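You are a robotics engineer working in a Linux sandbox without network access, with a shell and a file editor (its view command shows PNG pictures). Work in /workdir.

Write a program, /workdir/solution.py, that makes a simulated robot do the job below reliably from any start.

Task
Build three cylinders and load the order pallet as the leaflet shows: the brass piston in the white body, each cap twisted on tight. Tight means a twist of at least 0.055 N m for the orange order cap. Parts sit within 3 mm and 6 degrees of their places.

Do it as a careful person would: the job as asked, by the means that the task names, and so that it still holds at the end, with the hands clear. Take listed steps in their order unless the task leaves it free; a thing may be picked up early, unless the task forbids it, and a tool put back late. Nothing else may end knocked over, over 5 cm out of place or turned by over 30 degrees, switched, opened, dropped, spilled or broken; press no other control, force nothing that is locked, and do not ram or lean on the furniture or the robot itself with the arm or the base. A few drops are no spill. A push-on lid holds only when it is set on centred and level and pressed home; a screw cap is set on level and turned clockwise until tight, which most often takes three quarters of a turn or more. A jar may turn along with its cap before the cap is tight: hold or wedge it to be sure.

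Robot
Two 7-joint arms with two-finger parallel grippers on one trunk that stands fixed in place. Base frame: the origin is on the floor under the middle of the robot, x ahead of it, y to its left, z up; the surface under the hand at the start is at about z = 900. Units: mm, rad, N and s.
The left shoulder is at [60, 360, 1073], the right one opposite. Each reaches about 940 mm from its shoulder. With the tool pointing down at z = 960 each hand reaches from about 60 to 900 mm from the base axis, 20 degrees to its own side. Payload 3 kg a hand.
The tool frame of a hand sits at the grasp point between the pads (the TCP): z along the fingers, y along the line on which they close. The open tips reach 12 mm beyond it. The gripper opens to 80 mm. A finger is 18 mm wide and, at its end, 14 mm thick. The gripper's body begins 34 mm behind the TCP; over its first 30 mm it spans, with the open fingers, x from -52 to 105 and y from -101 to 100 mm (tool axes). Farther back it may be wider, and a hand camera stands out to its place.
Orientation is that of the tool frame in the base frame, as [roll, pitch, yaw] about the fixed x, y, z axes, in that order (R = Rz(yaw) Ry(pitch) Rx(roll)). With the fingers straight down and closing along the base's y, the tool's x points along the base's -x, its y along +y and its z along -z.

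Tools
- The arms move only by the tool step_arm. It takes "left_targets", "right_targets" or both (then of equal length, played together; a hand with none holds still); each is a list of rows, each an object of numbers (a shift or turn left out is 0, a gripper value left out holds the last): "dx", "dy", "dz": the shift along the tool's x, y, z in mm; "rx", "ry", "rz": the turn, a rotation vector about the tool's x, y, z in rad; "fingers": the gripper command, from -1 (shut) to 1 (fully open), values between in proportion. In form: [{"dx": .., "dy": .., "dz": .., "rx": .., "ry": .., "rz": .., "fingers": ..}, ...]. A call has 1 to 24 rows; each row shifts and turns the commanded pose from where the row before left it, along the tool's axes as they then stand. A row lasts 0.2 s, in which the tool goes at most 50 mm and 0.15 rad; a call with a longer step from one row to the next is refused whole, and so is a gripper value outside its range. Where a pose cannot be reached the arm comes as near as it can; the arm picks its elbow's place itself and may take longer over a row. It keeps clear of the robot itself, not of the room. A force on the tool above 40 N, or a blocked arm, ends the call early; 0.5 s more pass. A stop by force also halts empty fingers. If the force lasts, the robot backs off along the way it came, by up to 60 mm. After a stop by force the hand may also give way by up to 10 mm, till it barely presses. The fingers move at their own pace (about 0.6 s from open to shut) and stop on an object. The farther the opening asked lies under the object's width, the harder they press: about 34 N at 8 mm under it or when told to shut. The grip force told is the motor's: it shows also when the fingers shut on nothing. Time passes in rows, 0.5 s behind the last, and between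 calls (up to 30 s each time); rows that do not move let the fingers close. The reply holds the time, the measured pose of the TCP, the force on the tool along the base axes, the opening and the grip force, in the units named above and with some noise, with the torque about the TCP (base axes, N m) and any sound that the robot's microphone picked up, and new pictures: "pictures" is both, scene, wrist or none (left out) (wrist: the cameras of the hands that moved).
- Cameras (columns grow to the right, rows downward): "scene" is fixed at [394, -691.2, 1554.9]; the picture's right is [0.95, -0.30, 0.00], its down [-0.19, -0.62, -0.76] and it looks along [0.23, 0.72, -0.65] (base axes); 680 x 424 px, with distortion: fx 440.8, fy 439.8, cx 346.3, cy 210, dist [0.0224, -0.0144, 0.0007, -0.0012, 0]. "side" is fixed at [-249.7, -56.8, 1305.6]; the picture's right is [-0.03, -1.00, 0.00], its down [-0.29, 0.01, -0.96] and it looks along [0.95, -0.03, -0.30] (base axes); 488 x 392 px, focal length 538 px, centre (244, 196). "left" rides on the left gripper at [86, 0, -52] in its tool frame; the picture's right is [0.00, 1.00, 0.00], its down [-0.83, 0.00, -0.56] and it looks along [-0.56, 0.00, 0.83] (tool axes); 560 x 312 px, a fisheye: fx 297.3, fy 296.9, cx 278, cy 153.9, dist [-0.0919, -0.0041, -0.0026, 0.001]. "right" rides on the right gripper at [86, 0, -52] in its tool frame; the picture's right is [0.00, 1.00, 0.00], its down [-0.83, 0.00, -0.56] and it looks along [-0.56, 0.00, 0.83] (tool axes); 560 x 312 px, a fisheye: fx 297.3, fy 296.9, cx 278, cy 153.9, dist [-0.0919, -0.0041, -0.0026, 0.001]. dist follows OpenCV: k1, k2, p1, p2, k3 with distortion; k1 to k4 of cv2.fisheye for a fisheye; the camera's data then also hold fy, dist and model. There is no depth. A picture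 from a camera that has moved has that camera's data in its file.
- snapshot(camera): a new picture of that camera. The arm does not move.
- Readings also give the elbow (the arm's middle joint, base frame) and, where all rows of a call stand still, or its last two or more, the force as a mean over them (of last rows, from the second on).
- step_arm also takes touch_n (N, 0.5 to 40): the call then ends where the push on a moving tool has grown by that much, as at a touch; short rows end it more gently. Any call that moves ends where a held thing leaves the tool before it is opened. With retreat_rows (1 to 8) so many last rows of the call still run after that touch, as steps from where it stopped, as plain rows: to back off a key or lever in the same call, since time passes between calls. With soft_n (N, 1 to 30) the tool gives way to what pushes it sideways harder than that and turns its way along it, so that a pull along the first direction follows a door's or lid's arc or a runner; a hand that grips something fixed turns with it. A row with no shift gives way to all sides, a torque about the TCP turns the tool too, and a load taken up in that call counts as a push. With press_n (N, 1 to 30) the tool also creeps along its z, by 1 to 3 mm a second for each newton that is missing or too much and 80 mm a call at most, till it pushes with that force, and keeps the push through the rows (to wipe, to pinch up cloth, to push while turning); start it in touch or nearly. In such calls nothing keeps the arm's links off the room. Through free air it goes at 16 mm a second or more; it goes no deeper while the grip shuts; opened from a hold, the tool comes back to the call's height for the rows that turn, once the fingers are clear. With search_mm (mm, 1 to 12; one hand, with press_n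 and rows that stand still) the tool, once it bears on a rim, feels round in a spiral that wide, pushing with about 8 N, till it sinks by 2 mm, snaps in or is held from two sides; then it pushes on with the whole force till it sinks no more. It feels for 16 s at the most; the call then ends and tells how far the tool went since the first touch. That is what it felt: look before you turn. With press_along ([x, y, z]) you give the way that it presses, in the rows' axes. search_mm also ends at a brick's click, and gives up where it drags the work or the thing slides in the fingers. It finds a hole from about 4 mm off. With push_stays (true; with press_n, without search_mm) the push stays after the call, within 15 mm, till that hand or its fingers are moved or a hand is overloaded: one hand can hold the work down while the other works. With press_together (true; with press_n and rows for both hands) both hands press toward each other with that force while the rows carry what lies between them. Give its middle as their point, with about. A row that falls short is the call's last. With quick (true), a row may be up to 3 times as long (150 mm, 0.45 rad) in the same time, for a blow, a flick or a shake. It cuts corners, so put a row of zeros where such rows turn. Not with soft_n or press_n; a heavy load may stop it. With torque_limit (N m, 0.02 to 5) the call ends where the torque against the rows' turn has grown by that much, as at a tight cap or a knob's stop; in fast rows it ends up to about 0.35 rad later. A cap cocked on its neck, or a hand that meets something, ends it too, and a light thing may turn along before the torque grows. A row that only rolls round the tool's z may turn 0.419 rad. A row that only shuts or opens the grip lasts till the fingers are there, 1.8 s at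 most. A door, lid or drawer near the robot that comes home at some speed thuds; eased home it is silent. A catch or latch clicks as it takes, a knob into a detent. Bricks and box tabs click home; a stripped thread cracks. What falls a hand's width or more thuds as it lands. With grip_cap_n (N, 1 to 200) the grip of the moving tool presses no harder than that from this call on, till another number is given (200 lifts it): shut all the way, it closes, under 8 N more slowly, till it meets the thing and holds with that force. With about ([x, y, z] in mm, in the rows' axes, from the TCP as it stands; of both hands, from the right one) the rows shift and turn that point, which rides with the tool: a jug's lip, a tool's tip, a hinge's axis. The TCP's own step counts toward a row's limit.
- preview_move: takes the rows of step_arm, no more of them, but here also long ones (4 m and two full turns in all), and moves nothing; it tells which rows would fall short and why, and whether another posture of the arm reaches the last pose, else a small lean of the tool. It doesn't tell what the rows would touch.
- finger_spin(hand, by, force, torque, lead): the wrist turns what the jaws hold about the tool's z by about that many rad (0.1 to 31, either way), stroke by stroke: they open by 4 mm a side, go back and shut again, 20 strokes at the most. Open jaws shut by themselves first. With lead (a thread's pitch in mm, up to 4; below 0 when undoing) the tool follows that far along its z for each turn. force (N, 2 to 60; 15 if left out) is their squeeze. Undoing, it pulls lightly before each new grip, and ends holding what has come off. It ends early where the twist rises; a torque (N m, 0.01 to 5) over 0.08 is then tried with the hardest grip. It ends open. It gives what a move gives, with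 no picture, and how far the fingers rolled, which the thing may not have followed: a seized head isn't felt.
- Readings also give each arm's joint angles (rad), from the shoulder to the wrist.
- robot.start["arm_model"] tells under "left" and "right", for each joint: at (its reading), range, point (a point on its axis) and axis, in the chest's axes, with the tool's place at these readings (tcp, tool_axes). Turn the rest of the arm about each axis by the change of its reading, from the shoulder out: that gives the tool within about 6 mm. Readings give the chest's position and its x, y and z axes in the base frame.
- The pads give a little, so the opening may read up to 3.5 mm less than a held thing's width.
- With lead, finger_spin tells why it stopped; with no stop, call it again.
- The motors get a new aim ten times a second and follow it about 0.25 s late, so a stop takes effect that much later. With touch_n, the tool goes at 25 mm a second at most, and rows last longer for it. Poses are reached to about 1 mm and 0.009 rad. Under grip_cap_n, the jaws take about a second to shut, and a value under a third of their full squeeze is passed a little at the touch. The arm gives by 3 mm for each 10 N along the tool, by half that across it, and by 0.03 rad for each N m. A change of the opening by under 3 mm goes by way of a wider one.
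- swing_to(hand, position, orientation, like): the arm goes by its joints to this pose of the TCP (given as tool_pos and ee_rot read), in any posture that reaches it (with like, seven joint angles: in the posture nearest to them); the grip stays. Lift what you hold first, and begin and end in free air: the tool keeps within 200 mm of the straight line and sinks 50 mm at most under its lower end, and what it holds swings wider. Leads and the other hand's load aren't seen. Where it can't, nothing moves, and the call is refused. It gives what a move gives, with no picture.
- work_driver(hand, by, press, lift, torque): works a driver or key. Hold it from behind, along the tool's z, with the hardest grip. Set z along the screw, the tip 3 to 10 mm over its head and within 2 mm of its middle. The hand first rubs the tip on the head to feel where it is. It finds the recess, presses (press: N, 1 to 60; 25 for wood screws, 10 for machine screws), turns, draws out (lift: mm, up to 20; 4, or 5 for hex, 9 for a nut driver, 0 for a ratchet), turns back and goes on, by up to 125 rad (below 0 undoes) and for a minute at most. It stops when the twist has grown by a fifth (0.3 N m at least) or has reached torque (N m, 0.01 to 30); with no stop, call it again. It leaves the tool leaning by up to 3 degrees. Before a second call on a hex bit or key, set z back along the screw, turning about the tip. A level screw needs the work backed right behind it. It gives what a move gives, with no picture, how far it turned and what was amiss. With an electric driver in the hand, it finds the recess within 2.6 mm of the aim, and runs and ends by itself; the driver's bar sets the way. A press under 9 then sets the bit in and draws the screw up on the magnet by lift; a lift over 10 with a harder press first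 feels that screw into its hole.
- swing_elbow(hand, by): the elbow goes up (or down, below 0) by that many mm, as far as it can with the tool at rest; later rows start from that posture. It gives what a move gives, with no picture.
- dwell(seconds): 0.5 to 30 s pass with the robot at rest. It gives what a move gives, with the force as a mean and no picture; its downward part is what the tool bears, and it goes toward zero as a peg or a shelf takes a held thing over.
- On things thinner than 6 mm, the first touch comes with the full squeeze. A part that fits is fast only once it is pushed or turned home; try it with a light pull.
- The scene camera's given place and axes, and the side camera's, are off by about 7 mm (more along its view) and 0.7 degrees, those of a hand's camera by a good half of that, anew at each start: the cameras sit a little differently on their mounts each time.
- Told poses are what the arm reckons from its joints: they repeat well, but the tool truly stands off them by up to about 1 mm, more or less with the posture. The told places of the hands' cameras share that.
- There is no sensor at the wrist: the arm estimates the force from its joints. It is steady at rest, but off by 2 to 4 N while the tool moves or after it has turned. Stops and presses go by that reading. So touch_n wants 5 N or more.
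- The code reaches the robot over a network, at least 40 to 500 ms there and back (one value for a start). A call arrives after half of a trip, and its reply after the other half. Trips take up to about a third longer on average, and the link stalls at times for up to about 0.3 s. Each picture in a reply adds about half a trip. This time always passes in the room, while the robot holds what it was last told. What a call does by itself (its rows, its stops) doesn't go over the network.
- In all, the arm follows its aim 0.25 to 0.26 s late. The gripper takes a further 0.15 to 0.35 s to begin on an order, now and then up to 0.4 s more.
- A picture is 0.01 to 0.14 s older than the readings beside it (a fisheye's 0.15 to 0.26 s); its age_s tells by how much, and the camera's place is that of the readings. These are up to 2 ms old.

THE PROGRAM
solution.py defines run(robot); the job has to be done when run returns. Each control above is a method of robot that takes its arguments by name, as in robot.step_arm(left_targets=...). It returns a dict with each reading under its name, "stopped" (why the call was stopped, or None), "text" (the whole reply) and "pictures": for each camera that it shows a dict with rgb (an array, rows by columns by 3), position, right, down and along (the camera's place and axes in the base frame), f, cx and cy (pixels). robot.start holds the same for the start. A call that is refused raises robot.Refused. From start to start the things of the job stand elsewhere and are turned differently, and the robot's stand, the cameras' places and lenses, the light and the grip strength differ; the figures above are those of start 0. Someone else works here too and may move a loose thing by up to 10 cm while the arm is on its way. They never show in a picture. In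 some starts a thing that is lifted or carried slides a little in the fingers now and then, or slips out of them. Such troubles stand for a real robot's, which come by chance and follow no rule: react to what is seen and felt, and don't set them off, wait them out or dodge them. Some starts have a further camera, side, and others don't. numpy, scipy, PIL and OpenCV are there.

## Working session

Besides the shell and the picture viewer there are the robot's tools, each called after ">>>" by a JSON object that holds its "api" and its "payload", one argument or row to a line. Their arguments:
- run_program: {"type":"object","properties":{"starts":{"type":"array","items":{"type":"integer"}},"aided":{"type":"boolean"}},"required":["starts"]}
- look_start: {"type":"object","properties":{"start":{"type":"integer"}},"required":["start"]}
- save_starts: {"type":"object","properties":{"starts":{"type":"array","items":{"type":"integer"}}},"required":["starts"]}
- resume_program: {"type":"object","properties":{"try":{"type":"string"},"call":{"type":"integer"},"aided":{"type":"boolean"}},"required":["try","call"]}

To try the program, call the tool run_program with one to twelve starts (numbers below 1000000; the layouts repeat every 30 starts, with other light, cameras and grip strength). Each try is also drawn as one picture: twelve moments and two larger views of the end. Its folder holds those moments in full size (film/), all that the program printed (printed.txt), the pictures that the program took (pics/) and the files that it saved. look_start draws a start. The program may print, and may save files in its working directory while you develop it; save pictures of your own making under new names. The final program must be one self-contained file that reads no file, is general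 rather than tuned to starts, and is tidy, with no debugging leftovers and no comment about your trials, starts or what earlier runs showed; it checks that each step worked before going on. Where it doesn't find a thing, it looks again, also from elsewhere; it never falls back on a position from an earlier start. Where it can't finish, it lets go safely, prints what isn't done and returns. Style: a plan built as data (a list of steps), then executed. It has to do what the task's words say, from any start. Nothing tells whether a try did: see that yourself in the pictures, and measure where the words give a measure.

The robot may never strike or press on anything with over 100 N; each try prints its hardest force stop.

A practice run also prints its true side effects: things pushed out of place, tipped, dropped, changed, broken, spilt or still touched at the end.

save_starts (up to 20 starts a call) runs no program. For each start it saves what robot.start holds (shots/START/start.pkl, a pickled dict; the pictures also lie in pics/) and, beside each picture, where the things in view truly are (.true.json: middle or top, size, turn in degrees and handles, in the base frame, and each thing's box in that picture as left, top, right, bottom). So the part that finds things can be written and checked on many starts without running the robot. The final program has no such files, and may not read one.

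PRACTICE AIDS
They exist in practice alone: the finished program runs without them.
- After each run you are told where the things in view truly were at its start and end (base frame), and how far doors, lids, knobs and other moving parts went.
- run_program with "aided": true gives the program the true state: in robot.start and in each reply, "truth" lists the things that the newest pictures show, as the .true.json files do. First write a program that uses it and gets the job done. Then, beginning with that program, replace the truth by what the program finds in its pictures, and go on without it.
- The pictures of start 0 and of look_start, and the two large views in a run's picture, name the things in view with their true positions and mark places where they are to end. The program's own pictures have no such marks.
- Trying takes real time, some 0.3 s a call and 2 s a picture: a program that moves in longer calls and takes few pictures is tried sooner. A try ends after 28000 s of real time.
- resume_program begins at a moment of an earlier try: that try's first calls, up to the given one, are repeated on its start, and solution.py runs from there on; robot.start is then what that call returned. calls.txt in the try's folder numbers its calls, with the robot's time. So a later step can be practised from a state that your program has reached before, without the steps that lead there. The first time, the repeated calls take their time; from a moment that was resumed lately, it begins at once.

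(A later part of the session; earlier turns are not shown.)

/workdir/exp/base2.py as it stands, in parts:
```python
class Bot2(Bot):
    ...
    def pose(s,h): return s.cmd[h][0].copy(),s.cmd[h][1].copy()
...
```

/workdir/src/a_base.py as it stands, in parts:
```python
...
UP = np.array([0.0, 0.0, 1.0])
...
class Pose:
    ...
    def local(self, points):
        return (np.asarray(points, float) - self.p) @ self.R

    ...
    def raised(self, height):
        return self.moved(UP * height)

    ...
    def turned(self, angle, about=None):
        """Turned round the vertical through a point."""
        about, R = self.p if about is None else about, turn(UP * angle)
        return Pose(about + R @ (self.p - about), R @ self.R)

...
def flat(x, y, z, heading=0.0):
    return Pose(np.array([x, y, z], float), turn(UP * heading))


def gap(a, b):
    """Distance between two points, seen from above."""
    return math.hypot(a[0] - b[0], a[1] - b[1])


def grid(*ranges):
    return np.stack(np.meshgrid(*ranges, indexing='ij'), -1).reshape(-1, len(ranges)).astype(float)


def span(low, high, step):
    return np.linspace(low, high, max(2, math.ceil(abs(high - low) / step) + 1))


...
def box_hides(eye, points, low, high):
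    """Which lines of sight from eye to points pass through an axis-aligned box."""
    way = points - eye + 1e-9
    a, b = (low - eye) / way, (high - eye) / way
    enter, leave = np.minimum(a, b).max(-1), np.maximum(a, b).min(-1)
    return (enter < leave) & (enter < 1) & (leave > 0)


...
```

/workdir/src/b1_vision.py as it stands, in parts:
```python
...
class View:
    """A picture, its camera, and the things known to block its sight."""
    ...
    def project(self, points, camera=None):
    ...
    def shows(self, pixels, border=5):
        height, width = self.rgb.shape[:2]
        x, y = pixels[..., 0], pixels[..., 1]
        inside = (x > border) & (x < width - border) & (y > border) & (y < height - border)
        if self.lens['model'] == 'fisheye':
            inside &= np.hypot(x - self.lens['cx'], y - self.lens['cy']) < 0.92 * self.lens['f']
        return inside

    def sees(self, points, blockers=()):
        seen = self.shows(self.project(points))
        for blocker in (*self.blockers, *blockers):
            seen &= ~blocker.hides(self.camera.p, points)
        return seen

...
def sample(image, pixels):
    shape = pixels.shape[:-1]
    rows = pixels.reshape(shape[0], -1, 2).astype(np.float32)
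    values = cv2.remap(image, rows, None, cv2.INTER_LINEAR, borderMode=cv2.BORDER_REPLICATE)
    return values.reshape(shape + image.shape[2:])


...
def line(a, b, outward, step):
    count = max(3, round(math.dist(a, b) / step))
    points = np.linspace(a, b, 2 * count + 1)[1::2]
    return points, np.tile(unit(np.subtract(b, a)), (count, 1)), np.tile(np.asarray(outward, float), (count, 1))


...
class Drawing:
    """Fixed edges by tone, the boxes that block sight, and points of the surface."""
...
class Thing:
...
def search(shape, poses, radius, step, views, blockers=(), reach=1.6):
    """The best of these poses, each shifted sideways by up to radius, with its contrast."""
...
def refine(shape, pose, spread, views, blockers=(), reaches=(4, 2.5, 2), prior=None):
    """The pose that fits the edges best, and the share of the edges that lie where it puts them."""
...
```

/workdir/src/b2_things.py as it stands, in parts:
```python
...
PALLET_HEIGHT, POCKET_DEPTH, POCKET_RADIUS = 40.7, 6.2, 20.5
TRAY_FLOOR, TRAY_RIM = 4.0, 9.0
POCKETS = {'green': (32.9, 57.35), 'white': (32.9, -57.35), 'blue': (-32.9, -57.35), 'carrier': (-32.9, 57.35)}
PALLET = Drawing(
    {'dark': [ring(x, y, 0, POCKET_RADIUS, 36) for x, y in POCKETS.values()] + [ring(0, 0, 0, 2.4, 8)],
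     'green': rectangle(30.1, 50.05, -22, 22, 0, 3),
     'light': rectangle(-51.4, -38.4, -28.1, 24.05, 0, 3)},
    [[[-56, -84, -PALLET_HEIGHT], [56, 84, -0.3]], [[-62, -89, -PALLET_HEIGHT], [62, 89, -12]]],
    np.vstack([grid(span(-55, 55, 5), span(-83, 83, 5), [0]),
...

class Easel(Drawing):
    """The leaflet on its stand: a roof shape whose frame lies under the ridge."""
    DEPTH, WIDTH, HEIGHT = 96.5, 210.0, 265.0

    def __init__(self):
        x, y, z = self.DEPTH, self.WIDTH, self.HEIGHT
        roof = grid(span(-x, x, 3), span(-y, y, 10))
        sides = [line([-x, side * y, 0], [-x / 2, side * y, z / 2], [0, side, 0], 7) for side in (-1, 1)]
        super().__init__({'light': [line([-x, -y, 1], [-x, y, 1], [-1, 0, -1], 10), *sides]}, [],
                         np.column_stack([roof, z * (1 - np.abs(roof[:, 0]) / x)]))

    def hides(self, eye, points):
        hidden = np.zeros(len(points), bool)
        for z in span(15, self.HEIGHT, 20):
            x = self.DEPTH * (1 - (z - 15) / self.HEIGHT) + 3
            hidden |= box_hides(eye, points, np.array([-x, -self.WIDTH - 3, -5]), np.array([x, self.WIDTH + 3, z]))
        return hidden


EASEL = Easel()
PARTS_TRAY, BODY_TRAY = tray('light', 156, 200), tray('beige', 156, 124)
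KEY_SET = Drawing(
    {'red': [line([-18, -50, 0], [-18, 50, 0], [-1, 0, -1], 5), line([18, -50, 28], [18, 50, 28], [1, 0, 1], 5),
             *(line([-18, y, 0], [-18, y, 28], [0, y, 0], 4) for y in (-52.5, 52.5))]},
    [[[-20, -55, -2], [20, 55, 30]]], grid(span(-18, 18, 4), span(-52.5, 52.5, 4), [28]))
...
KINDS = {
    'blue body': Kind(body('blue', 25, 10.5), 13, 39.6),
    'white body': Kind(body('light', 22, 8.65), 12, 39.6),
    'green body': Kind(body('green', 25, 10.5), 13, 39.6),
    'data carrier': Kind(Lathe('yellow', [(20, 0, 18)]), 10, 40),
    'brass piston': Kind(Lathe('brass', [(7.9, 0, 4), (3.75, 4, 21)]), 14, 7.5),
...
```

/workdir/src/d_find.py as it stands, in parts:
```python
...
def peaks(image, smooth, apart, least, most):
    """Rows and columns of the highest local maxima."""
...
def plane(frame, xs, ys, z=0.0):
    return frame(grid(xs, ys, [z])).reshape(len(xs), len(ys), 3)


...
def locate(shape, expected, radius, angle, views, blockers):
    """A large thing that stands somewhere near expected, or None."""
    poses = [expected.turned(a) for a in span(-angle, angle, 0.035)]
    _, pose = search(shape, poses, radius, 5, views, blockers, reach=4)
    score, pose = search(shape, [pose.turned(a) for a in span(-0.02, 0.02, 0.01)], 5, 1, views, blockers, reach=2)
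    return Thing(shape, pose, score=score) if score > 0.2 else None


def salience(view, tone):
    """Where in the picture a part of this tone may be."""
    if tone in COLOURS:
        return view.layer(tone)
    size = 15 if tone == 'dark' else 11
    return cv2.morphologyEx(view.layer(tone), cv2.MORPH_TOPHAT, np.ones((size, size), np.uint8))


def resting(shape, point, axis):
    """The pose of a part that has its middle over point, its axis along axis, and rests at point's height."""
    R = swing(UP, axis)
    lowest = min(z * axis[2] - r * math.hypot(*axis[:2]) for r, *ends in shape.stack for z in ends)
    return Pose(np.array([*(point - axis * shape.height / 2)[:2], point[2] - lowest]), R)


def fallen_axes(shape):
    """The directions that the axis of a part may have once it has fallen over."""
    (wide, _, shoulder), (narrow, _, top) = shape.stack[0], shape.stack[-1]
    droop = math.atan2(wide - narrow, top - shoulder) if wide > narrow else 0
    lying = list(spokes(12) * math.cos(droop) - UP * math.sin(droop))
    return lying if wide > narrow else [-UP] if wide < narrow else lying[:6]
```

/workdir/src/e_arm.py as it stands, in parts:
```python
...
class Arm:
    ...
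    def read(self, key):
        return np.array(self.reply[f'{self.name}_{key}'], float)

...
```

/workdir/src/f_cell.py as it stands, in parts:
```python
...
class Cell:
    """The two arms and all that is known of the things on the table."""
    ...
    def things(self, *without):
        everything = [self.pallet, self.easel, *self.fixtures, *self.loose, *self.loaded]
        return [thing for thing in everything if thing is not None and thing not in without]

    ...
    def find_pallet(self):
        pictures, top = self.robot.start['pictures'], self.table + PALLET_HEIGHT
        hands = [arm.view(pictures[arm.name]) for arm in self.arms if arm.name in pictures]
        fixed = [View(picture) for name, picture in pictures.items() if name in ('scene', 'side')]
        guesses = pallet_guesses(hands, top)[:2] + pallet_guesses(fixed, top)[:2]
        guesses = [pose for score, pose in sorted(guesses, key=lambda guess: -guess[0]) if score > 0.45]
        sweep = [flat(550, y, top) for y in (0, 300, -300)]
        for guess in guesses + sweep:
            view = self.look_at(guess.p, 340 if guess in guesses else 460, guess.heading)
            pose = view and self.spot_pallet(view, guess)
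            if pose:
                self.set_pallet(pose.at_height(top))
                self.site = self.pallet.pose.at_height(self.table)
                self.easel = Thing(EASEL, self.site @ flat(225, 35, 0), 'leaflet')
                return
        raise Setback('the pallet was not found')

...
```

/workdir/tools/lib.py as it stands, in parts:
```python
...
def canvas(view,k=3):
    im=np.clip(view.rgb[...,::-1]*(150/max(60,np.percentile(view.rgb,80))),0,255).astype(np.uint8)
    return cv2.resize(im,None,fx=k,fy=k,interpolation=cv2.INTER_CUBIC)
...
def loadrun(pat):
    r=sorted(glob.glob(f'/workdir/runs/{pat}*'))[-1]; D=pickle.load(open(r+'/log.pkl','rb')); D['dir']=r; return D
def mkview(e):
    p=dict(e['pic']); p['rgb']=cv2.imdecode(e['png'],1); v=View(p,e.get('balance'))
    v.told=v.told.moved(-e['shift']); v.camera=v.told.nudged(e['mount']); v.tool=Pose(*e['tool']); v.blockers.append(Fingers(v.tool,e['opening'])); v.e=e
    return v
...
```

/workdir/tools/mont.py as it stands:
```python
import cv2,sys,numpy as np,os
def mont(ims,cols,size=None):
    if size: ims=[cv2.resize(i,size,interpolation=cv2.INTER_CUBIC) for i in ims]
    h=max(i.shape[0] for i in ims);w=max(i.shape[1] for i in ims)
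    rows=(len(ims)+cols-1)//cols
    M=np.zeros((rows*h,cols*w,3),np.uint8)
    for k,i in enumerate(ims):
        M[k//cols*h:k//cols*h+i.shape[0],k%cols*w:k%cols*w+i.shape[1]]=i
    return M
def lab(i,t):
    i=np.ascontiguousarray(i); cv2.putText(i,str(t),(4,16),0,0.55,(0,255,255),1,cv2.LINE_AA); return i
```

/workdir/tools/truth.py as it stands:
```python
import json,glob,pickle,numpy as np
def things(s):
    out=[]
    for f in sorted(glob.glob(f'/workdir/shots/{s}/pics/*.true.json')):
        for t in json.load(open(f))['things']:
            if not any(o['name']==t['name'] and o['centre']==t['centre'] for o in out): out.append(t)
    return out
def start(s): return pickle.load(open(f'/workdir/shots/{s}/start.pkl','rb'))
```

View /tmp/a.png

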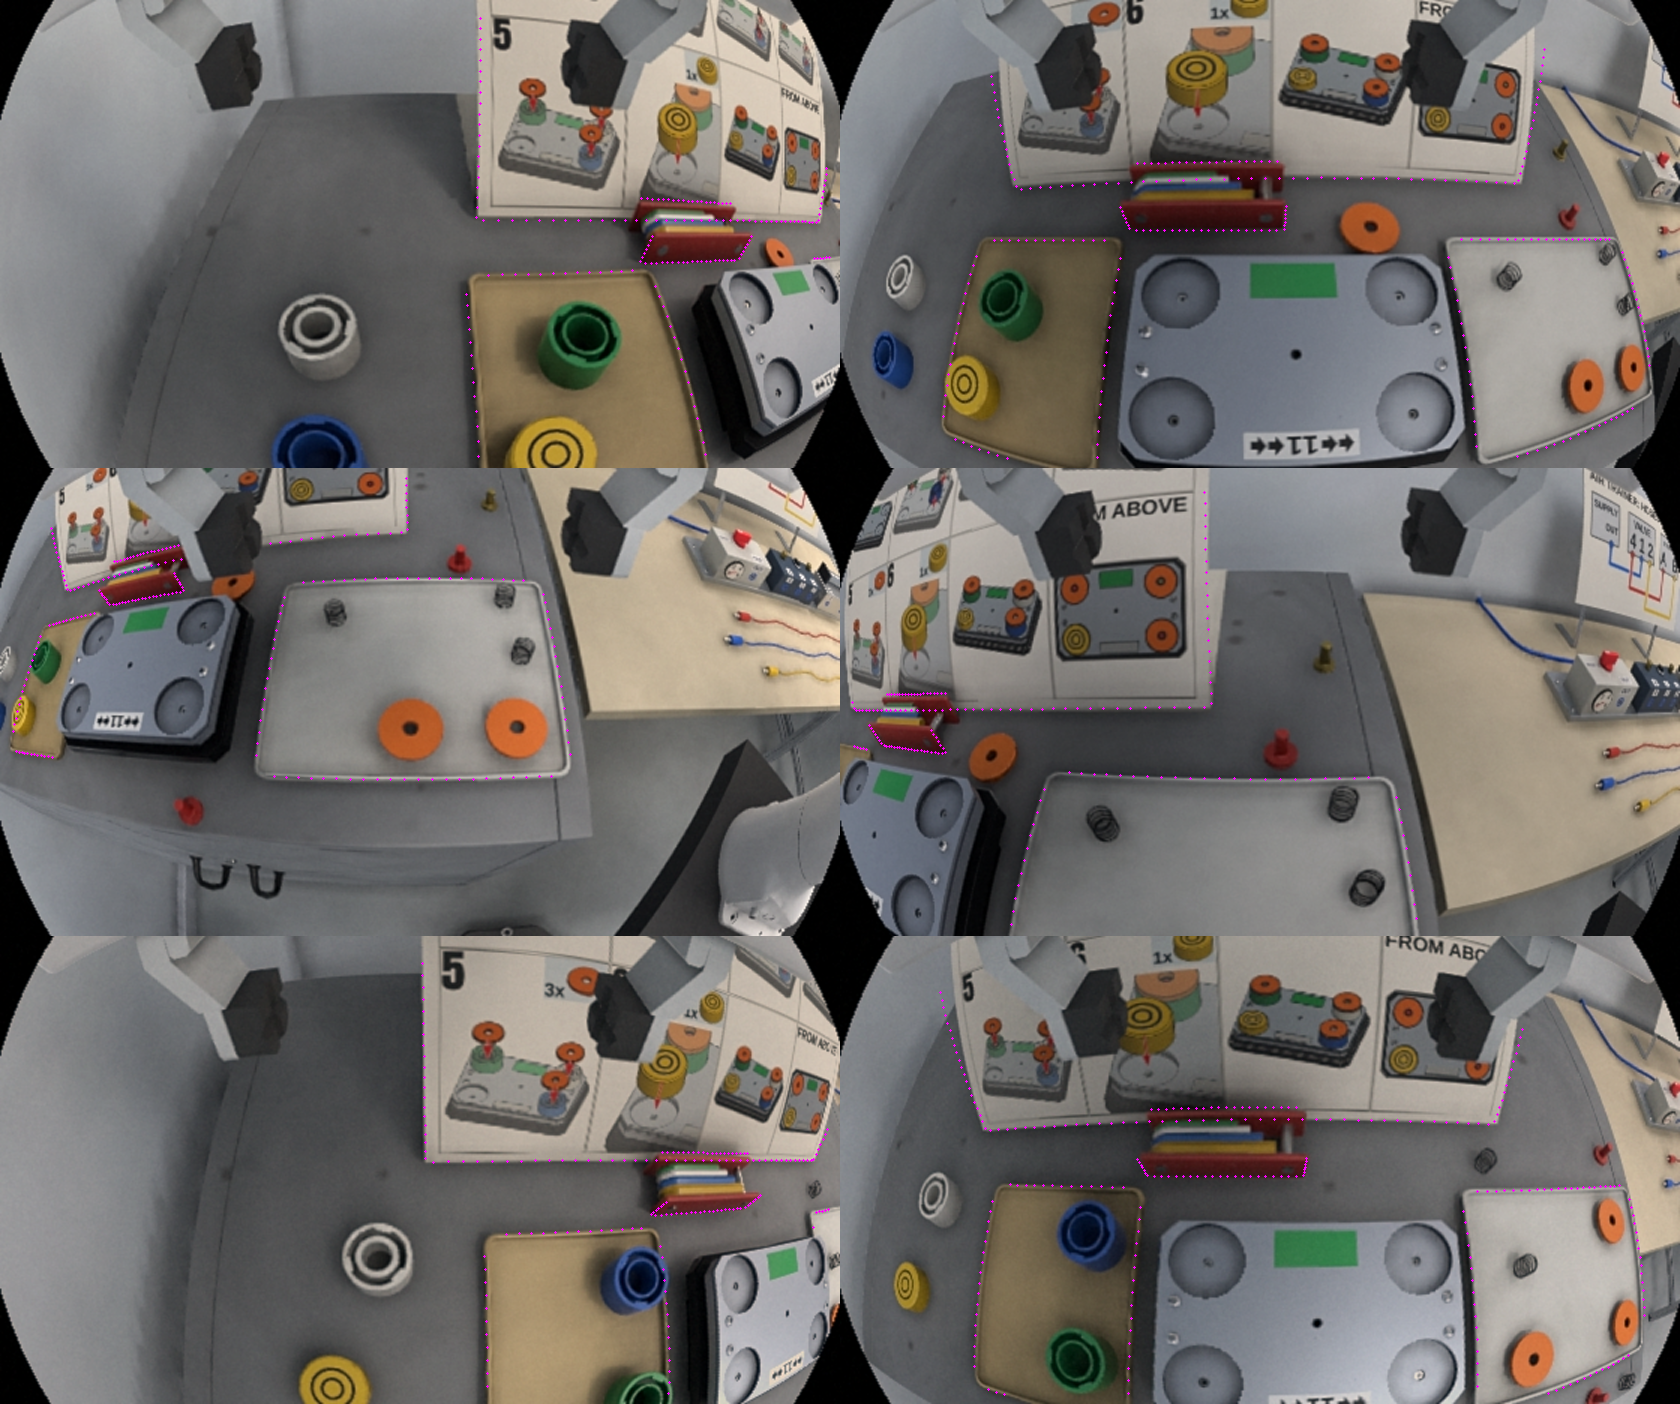

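```bash
cd /workdir; sed -i 's/^PALLET_HEIGHT, POCKET_DEPTH, POCKET_RADIUS = .*/PALLET_HEIGHT, POCKET_DEPTH, POCKET_RADIUS = 41.0, 6.5, 20.5/; s/^TRAY_FLOOR, TRAY_RIM = .*/TRAY_FLOOR, TRAY_RIM = 3.9, 9.0/' src/b2_things.py; cat > /tmp/t3.py <<'E'
exec(open('/workdir/tools/lib.py').read())
for run in sys.argv[1:]:
    D=loadrun(run); site=Pose(*D['site']).raised(-.3); V=[mkview(e) for e in D['views'][2:]]
    pal=Thing(PALLET,site.raised(PALLET_HEIGHT))
    t=locate(EASEL,site@flat(235,35,0),50,.1,V[-6:],[pal]); pose=t.pose@flat(-96.5,0,0)
    for lean in (20,23,25,27,29,31):
        k=math.tan(math.radians(lean)); o=[]
        for w in (209,210,211):
            sh=Drawing({'light':[line([0,-w,1],[0,w,1],[-1,0,-1],10)]+[line([0,s*w,0],[k*200,s*w,200],[0,s,0],7) for s in(-1,1)]},[],None)
            p,sh_=refine(sh,pose,[5,5,0,0,0,.03],V,[pal],(5,3,2)); o.append(round(sh_,2))
        print(lean,o,site.local(p.p))
E
python3 /tmp/t3.py 014_start0 014_start3
```

```text
20 [np.float64(0.37), np.float64(0.36), np.float64(0.35)] [147.72   9.53   0.  ]
23 [np.float64(0.39), np.float64(0.39), np.float64(0.36)] [147.54   9.32   0.  ]
25 [np.float64(0.38), np.float64(0.39), np.float64(0.37)] [147.27   9.5    0.  ]
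27 [np.float64(0.39), np.float64(0.39), np.float64(0.37)] [147.05   9.82   0.  ]
29 [np.float64(0.39), np.float64(0.41), np.float64(0.37)] [146.94   8.45   0.  ]
31 [np.float64(0.37), np.float64(0.37), np.float64(0.36)] [146.92   8.87   0.  ]
20 [np.float64(0.41), np.float64(0.41), np.float64(0.42)] [144.64  54.8    0.  ]
23 [np.float64(0.42), np.float64(0.41), np.float64(0.42)] [144.62  54.88   0.  ]
25 [np.float64(0.42), np.float64(0.42), np.float64(0.41)] [144.62  55.02   0.  ]
27 [np.float64(0.41), np.float64(0.44), np.float64(0.43)] [144.56  55.14   0.  ]
29 [np.float64(0.41), np.float64(0.44), np.float64(0.42)] [144.44  55.43   0.  ]
31 [np.float64(0.42), np.float64(0.43), np.float64(0.41)] [144.47  55.21   0.  ]
```

```bash
cd /workdir; python3 - <<'E'
exec(open('/workdir/tools/lib.py').read())
ims=[]
for s,c in((0,'scene'),(0,'side'),(4,'scene'),(14,'side')):
    v=View(start(s)['pictures'][c]); t=[t for t in things(s) if 'leaflet' in t['name']][0]
    P=flat(*t['centre'][:2],900,math.radians(t['yaw']+90)); im=canvas(v,1.25)
    for ridge,col in((0,(255,0,255)),(38,(0,255,0))):
        for y in(-210,210):
            for a,b in(([-96.5,y,0],[ridge,y,265]),([96.5,y,0],[ridge,y,265])):
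                for q in v.project(P(np.linspace(a,b,25))): cv2.circle(im,tuple((q*1.25).astype(int)),1,col,-1)
    ims.append(im)
cv2.imwrite('/tmp/a.png',mont(ims,2))
E
```

```text
(no output)
```

View /tmp/a.png

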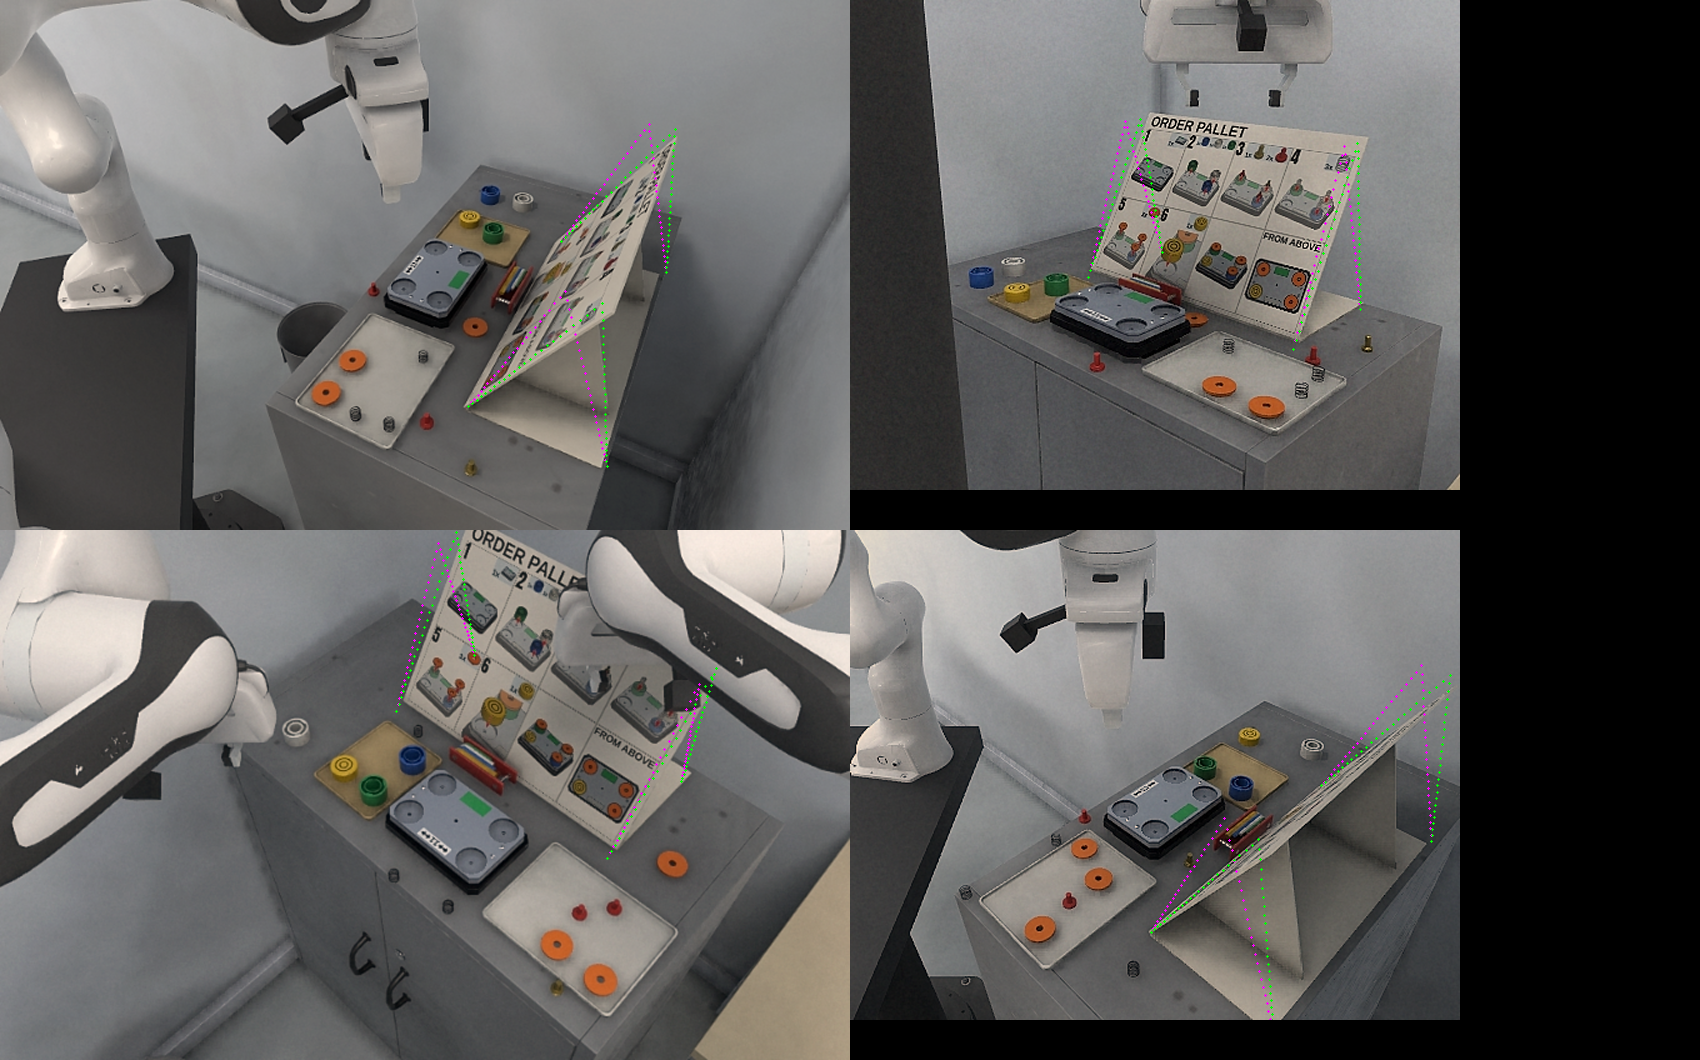

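```bash
cd /workdir; python3 - <<'E'
s=open('src/b2_things.py').read()
a=s.index('class Easel'); b=s.index('EASEL = Easel()')
s=s[:a]+'''class Easel(Drawing):
    """The leaflet: a sheet that leans back over its base plate.  Its frame lies in the middle of its foot."""
    LEAN, DEPTH, HALF, HEIGHT = 138.0, 193.0, 210.0, 265.0

    def __init__(self):
        y, slope = self.HALF, np.array([self.LEAN, 0, self.HEIGHT])
        sheet = np.vstack([grid([0], span(-y, y, 10), [0]) + t * slope for t in span(0, 1, 0.03)])
        sides = [line([0, side, 0], [0, side, 0] + slope / 2, [0, side, 0], 7) for side in (-y, y)]
        super().__init__({'light': [line([0, -y, 1], [0, y, 1], [-1, 0, -1], 10), *sides]},
                         [[[-3, -y - 3, -5], [self.DEPTH + 5, y + 3, 14]]],
                         np.vstack([sheet, grid(span(0, self.DEPTH, 6), [-y, y], [2])]))

    def hides(self, eye, points):
        shear = np.array([[1, 0, 0], [0, 1, 0], [-self.LEAN / self.HEIGHT, 0, 1]])
        high = np.array([6, self.HALF + 3, self.HEIGHT + 3])
        return super().hides(eye, points) | box_hides(eye @ shear, points @ shear, [-6, -high[1], 0], high)


'''+s[b:]
open('src/b2_things.py','w').write(s)
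s=open('src/f_cell.py').read()
s=s.replace("self.site @ flat(225, 35, 0), 'leaflet')","self.site @ flat(130, 35, 0), 'leaflet')")
s+='''
    def find_fixtures(self, views):
        """Finds the leaflet, the trays and the key set, which the hand has to keep clear of."""
        def near(shape, x, y, radius):
            return locate(shape, self.site @ flat(x, y, 0), radius, 0.12, views, [self.pallet])

        self.easel = near(EASEL, 140, 35, 55) or self.easel
        self.trays = [tray for tray in (near(PARTS_TRAY, 10, -205, 40), near(BODY_TRAY, 10, 170, 40)) if tray]
        self.fixtures = [thing for thing in (*self.trays, near(KEY_SET, 115, 55, 40)) if thing]

    def floor(self, points):
        """The height of what lies under these points: table, tray or pallet."""
        z = np.full(np.shape(points)[:-1], self.table)
        for tray in self.trays:
            z = np.where((np.abs(tray.pose.local(points)[..., :2]) < tray.shape.half).all(-1), z + TRAY_FLOOR, z)
        local = self.pallet.pose.local(points)[..., :2]
        z = np.where((np.abs(local) < [55, 83]).all(-1), self.pallet.pose.p[2], z)
        pocket = np.linalg.norm(np.abs(local) - POCKETS['green'], axis=-1) < POCKET_RADIUS - 6
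        return z - POCKET_DEPTH * pocket

    def grounded(self, point):
        return np.array([*point[:2], float(self.floor(point))])

    def match(self, name, point, views, radius=8):
        """The part of this kind that best explains the views near point: upright if it can be, else fallen."""
        shape, ground = KINDS[name].shape, self.grounded(point)
        blockers = [self.pallet, self.easel, *self.fixtures, *self.loaded]
        views = sorted((view for view in views if view.sees(ground[None] + UP * shape.height / 2, blockers)[0]),
                       key=lambda view: np.linalg.norm(view.camera.p - ground))[:3]
        score, pose = search(shape, [resting(shape, ground, UP)], radius, 1.6, views, blockers)
        if 0.12 < score < 0.8:
            poses = [resting(shape, ground, axis) for axis in fallen_axes(shape)]
            other, fallen = search(shape, poses, 6, 2, views, blockers)
            other, fallen = search(shape, [fallen.turned(a, fallen(UP * shape.height / 2)) for a in (-0.17, 0, 0.17)],
                                   1, 1, views, blockers)
            if other > score + 0.08:
                score, pose = other, fallen
        score, pose = search(shape, [pose], 1, 0.5, views, blockers)
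        return Thing(shape, pose, name, score)

    def find_parts(self, views, names, on_pallet=False):
        """All loose parts of these kinds that the views show, the surest first."""
        points = plane(self.site, np.arange(-150, 330, 2), np.arange(-420, 460, 2))
        points[..., 2] = self.floor(points) + 9
        spots = {name: [] for name in names}
        for view in views:
            pixels = view.project(points)
            way = points - view.camera.p
            clear = view.shows(pixels) & (np.linalg.norm(way, axis=2) < np.minimum(-1.9 * way[..., 2], 430))
            clear[clear] = view.sees(points[clear], [self.pallet, self.easel, *self.fixtures, *self.loaded])
            if not on_pallet:
                clear &= points[..., 2] < self.table + 20
            for name in names:
                shape = KINDS[name].shape
                image = sample(salience(view, shape.tone), pixels) * clear
                for spot in peaks(image, shape.radius / 3, int(shape.radius) | 1, 0.1, 10):
                    if all(gap(points[spot], other) > 5 for other in spots[name]):
                        spots[name].append(points[spot])
        found = [self.match(name, spot, views) for name in names for spot in spots[name]]
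        parts = []
        for part in sorted(found, key=lambda part: -part.score):
            apart = all(gap(part.middle, other.middle) > 0.8 * (part.shape.radius + other.shape.radius)
                        for other in parts)
            if part.score > 0.2 and apart:
                parts.append(part)
        return parts
'''
open('src/f_cell.py','w').write(s)
E
cat >> tools/lib.py <<'E'
NAMES={'blue':'blue body','white':'white body','green':'green body','data':'data carrier','brass':'brass piston','red':'red piston','black':'spring','orange':'cap'}
def tl(x): return (x['things'] if isinstance(x,dict) else x) or []
def mkcell(D):
    c=Cell.__new__(Cell); c.site=Pose(*D['site']); c.table=c.site.p[2]; c.pallet=Thing(PALLET,c.site.raised(PALLET_HEIGHT)); c.easel=Thing(EASEL,c.site@flat(130,35,0)); c.trays=[];c.fixtures=[];c.loose=[];c.loaded=[]; return c
E
cat > /tmp/t4.py <<'E'
exec(open('/workdir/tools/lib.py').read())
for run in sys.argv[1:]:
    D=loadrun(run); c=mkcell(D); V=[mkview(e) for e in D['views'] if 'scan' in e['tag']][:6]; s=int(D['dir'].split('start')[1])
    if int(run[:3])<15: c.table-=.3; c.site=c.site.raised(-.3); c.pallet.pose=c.pallet.pose.raised(-.3)
    t0=time.time(); c.find_fixtures(V); P=c.find_parts(V,list(KINDS)); print(run,'%.1fs'%(time.time()-t0),[round(t.score,2) for t in [c.easel]+c.fixtures])
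    T=[(NAMES[t['name'].split()[0]],np.array(t['centre']),t['tilt']) for t in things(s%30) if t['size'][0]<45]
    for n in KINDS:
        o=[]
        for p in P:
            if p.name!=n: continue
            d=min(gap(p.middle,t[1]) for t in T if t[0]==n)
            o.append('%.2f%s'%(p.score,'L' if p.pose.lean>1 else '')+('(%.1f)'%d if d<8 else '!%s'%c.site.local(p.middle)[:2].round()))
        print('  ',n,' '.join(o[:6]))
E
python3 /tmp/t4.py 014_start0 014_start3
```

```text
014_start0 8.6s [np.float64(0.79), np.float64(0.71), np.float64(0.81), np.float64(0.95)]
   blue body 0.83(1.7)
   white body 0.72(3.2)
   green body 0.77(1.3)
   data carrier 0.92(1.7)
   brass piston 0.91(2.0) 0.47L![-55. 222.] 0.36L![-57. 114.] 0.36L![-37. 225.] 0.34L![ 70. 223.] 0.29L![ 80. 140.]
   red piston 0.96(1.6) 0.96(2.4) 0.74L![104.  93.] 0.72L![105.  26.] 0.62L![105.  67.] 0.57L![104.  45.]
   spring 0.96(2.8) 0.94(2.2) 0.83(2.6) 0.68L![-146. -368.] 0.62![ -91. -423.] 0.60L![132. 105.]
   cap 0.94(3.8) 0.93(2.2) 0.93(2.5)
014_start3 7.7s [np.float64(0.82), np.float64(0.72), np.float64(0.84), np.float64(0.91)]
   blue body 0.74(2.6)
   white body 0.90(2.6)
   green body 0.84(2.9)
   data carrier 0.91(2.6)
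   brass piston 0.93(2.3) 0.48L![ 76. 111.] 0.42![-59. 114.] 0.36L![-40. 110.] 0.30L![-19. 297.] 0.29L![ -1. 295.]
   red piston 0.96(2.4) 0.96(2.6) 0.72L![105.  84.] 0.70L![104.  24.]
   spring 0.99(2.4) 0.97(2.9) 0.95(2.9) 0.76L![ 336. -326.] 0.73L![132. 106.] 0.52L![ -32. -247.]
   cap 0.96(2.6) 0.96(2.5) 0.95(2.8)
```

```bash
cd /workdir && ls -la . src exp tools && cat src/a_base.py
```

```text
.:
total 88
drwxr-xr-x  9 agent agent  4096 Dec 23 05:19 .
drwxr-xr-x 22 root  root   4096 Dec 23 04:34 ..
drwxr-xr-x  2 agent agent  4096 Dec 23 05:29 exp
drwxr-xr-x  2 agent agent  4096 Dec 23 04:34 pics
drwxr-xr-x 15 agent agent  4096 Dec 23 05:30 runs
drwxr-xr-x 32 agent agent  4096 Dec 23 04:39 shots
-rw-r--r--  1 agent agent 46625 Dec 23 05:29 solution.py
drwxr-xr-x  2 agent agent  4096 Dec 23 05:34 src
drwxr-xr-x  3 agent agent  4096 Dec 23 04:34 start0
drwxr-xr-x  2 agent agent  4096 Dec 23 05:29 tools

exp:
total 52
drwxr-xr-x 2 agent agent 4096 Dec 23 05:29 .
drwxr-xr-x 9 agent agent 4096 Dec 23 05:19 ..
-rw-r--r-- 1 agent agent 2416 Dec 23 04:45 base.py
-rw-r--r-- 1 agent agent 2002 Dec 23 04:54 base2.py
-rw-r--r-- 1 agent agent  598 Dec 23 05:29 d1.py
-rw-r--r-- 1 agent agent 1641 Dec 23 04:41 e1.py
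-rw-r--r-- 1 agent agent 2363 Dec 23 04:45 e2.py
-rw-r--r-- 1 agent agent  584 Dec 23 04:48 e3.py
-rw-r--r-- 1 agent agent 1126 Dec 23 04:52 e4.py
-rw-r--r-- 1 agent agent 1389 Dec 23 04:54 e5.py
-rw-r--r-- 1 agent agent 1129 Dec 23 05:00 e6.py
-rw-r--r-- 1 agent agent 1591 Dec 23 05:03 e7.py
-rw-r--r-- 1 agent agent  905 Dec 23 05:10 e8.py

src:
total 76
drwxr-xr-x 2 agent agent  4096 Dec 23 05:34 .
drwxr-xr-x 9 agent agent  4096 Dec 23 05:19 ..
-rw-r--r-- 1 agent agent  4523 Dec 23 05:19 a_base.py
-rw-r--r-- 1 agent agent 13807 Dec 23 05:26 b1_vision.py
-rw-r--r-- 1 agent agent  3525 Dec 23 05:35 b2_things.py
-rw-r--r-- 1 agent agent  4904 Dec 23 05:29 c_reach.py
-rw-r--r-- 1 agent agent  2969 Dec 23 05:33 d_find.py
-rw-r--r-- 1 agent agent  4921 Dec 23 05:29 e_arm.py
-rw-r--r-- 1 agent agent 15394 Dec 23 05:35 f_cell.py
-rw-r--r-- 1 agent agent  1535 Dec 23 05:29 z_dev.py

tools:
total 36
drwxr-xr-x 2 agent agent 4096 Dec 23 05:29 .
drwxr-xr-x 9 agent agent 4096 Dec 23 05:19 ..
-rwxr-xr-x 1 agent agent  221 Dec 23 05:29 build.sh
-rw-r--r-- 1 agent agent 1480 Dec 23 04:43 cam.py
-rw-r--r-- 1 agent agent 2575 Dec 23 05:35 lib.py
-rw-r--r-- 1 agent agent  517 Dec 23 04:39 mont.py
-rw-r--r-- 1 agent agent  758 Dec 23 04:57 show.py
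-rw-r--r-- 1 agent agent 1467 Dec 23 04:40 stats.py
-rw-r--r-- 1 agent agent  375 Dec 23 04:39 truth.py
"""Builds three cylinders on the order pallet and loads the data carrier, as the leaflet shows.

Everything is found with the hand cameras, which are first calibrated on the pallet.  Lengths are in
mm.  The pallet's frame has its origin in the middle of the top plate, x toward the leaflet, y to the
left; a part's frame has its origin in the middle of its foot and z along its axis.
"""
import math
from dataclasses import dataclass, field

import cv2
import numpy as np
from scipy.ndimage import gaussian_filter1d
from scipy.optimize import least_squares
from scipy.spatial.transform import Rotation

# ---------------------------------------------------------------- geometry

UP = np.array([0.0, 0.0, 1.0])


def unit(v):
    return v / (np.linalg.norm(v, axis=-1, keepdims=True) + 1e-12)


def wrap(angle):
    return (angle + math.pi) % (2 * math.pi) - math.pi


def turn(vector):
    return cv2.Rodrigues(np.asarray(vector, float))[0]


def turn_vector(matrix):
    return Rotation.from_matrix(matrix).as_rotvec()


def swing(a, b):
    """The shortest turn that takes direction a to direction b."""
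    axis = np.cross(a, b)
    if np.linalg.norm(axis) < 1e-6:
        axis = np.cross(a, [0.6, 0.8, 0.0])
    return turn(unit(axis) * math.acos(np.clip(a @ b, -1, 1)))


def fingers_down(heading, pitch=0.0):
    """Tool axes with the camera facing along heading and the fingers swung forward by pitch."""
    return turn(UP * heading) @ turn([0, -pitch, 0]) @ np.diag([-1.0, 1.0, -1.0])


@dataclass(frozen=True, eq=False)
class Pose:
    p: np.ndarray
    R: np.ndarray = field(default_factory=lambda: np.eye(3))

    def __call__(self, points):
        return np.asarray(points, float) @ self.R.T + self.p

    def __matmul__(self, other):
        return Pose(self(other.p), self.R @ other.R)

    def local(self, points):
        return (np.asarray(points, float) - self.p) @ self.R

    def inverse(self):
        return Pose(-self.p @ self.R, self.R.T)

    def moved(self, shift):
        return Pose(self.p + shift, self.R)

    def raised(self, height):
        return self.moved(UP * height)

    def at_height(self, z):
        return self.raised(z - self.p[2])

    def turned(self, angle, about=None):
        """Turned round the vertical through a point."""
        about, R = self.p if about is None else about, turn(UP * angle)
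        return Pose(about + R @ (self.p - about), R @ self.R)

    def nudged(self, step):
        """Shifted by step[:3] and turned by step[3:], both along its own axes."""
        return self @ Pose(np.asarray(step[:3], float), turn(step[3:6]))

    @property
    def axis(self):
        return self.R[:, 2]

    @property
    def lean(self):
        return math.acos(np.clip(self.R[2, 2], -1, 1))

    @property
    def heading(self):
        return math.atan2(-self.R[0, 1], self.R[1, 1])


def flat(x, y, z, heading=0.0):
    return Pose(np.array([x, y, z], float), turn(UP * heading))


def gap(a, b):
    """Distance between two points, seen from above."""
    return math.hypot(a[0] - b[0], a[1] - b[1])


def grid(*ranges):
    return np.stack(np.meshgrid(*ranges, indexing='ij'), -1).reshape(-1, len(ranges)).astype(float)


def span(low, high, step):
    return np.linspace(low, high, max(2, math.ceil(abs(high - low) / step) + 1))


def spokes(count):
    angles = np.arange(count) * 2 * math.pi / count
    return np.stack([np.cos(angles), np.sin(angles), 0 * angles], 1)


def box_distance(points, low, high):
    """Signed distance from points to an axis-aligned box."""
    out = np.maximum(low - points, points - high)
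    return np.linalg.norm(np.maximum(out, 0), axis=-1) + np.minimum(out.max(-1), 0)


def box_hides(eye, points, low, high):
    """Which lines of sight from eye to points pass through an axis-aligned box."""
    way = points - eye + 1e-9
    a, b = (low - eye) / way, (high - eye) / way
    enter, leave = np.minimum(a, b).max(-1), np.maximum(a, b).min(-1)
    return (enter < leave) & (enter < 1) & (leave > 0)


def cylinder_hides(eye, points, radius, bottom, top):
    """Which lines of sight from eye to points pass through a cylinder round the z axis."""
    way = points - eye + 1e-9
    a, b = (bottom - eye[2]) / way[:, 2], (top - eye[2]) / way[:, 2]
    enter, leave = np.maximum(np.minimum(a, b), 0), np.minimum(np.maximum(a, b), 1)
    nearest = np.clip(-(way[:, :2] @ eye[:2]) / (way[:, :2] ** 2).sum(1), enter, leave)
    return (enter < leave) & (np.linalg.norm(eye[:2] + nearest[:, None] * way[:, :2], axis=1) < radius)
```

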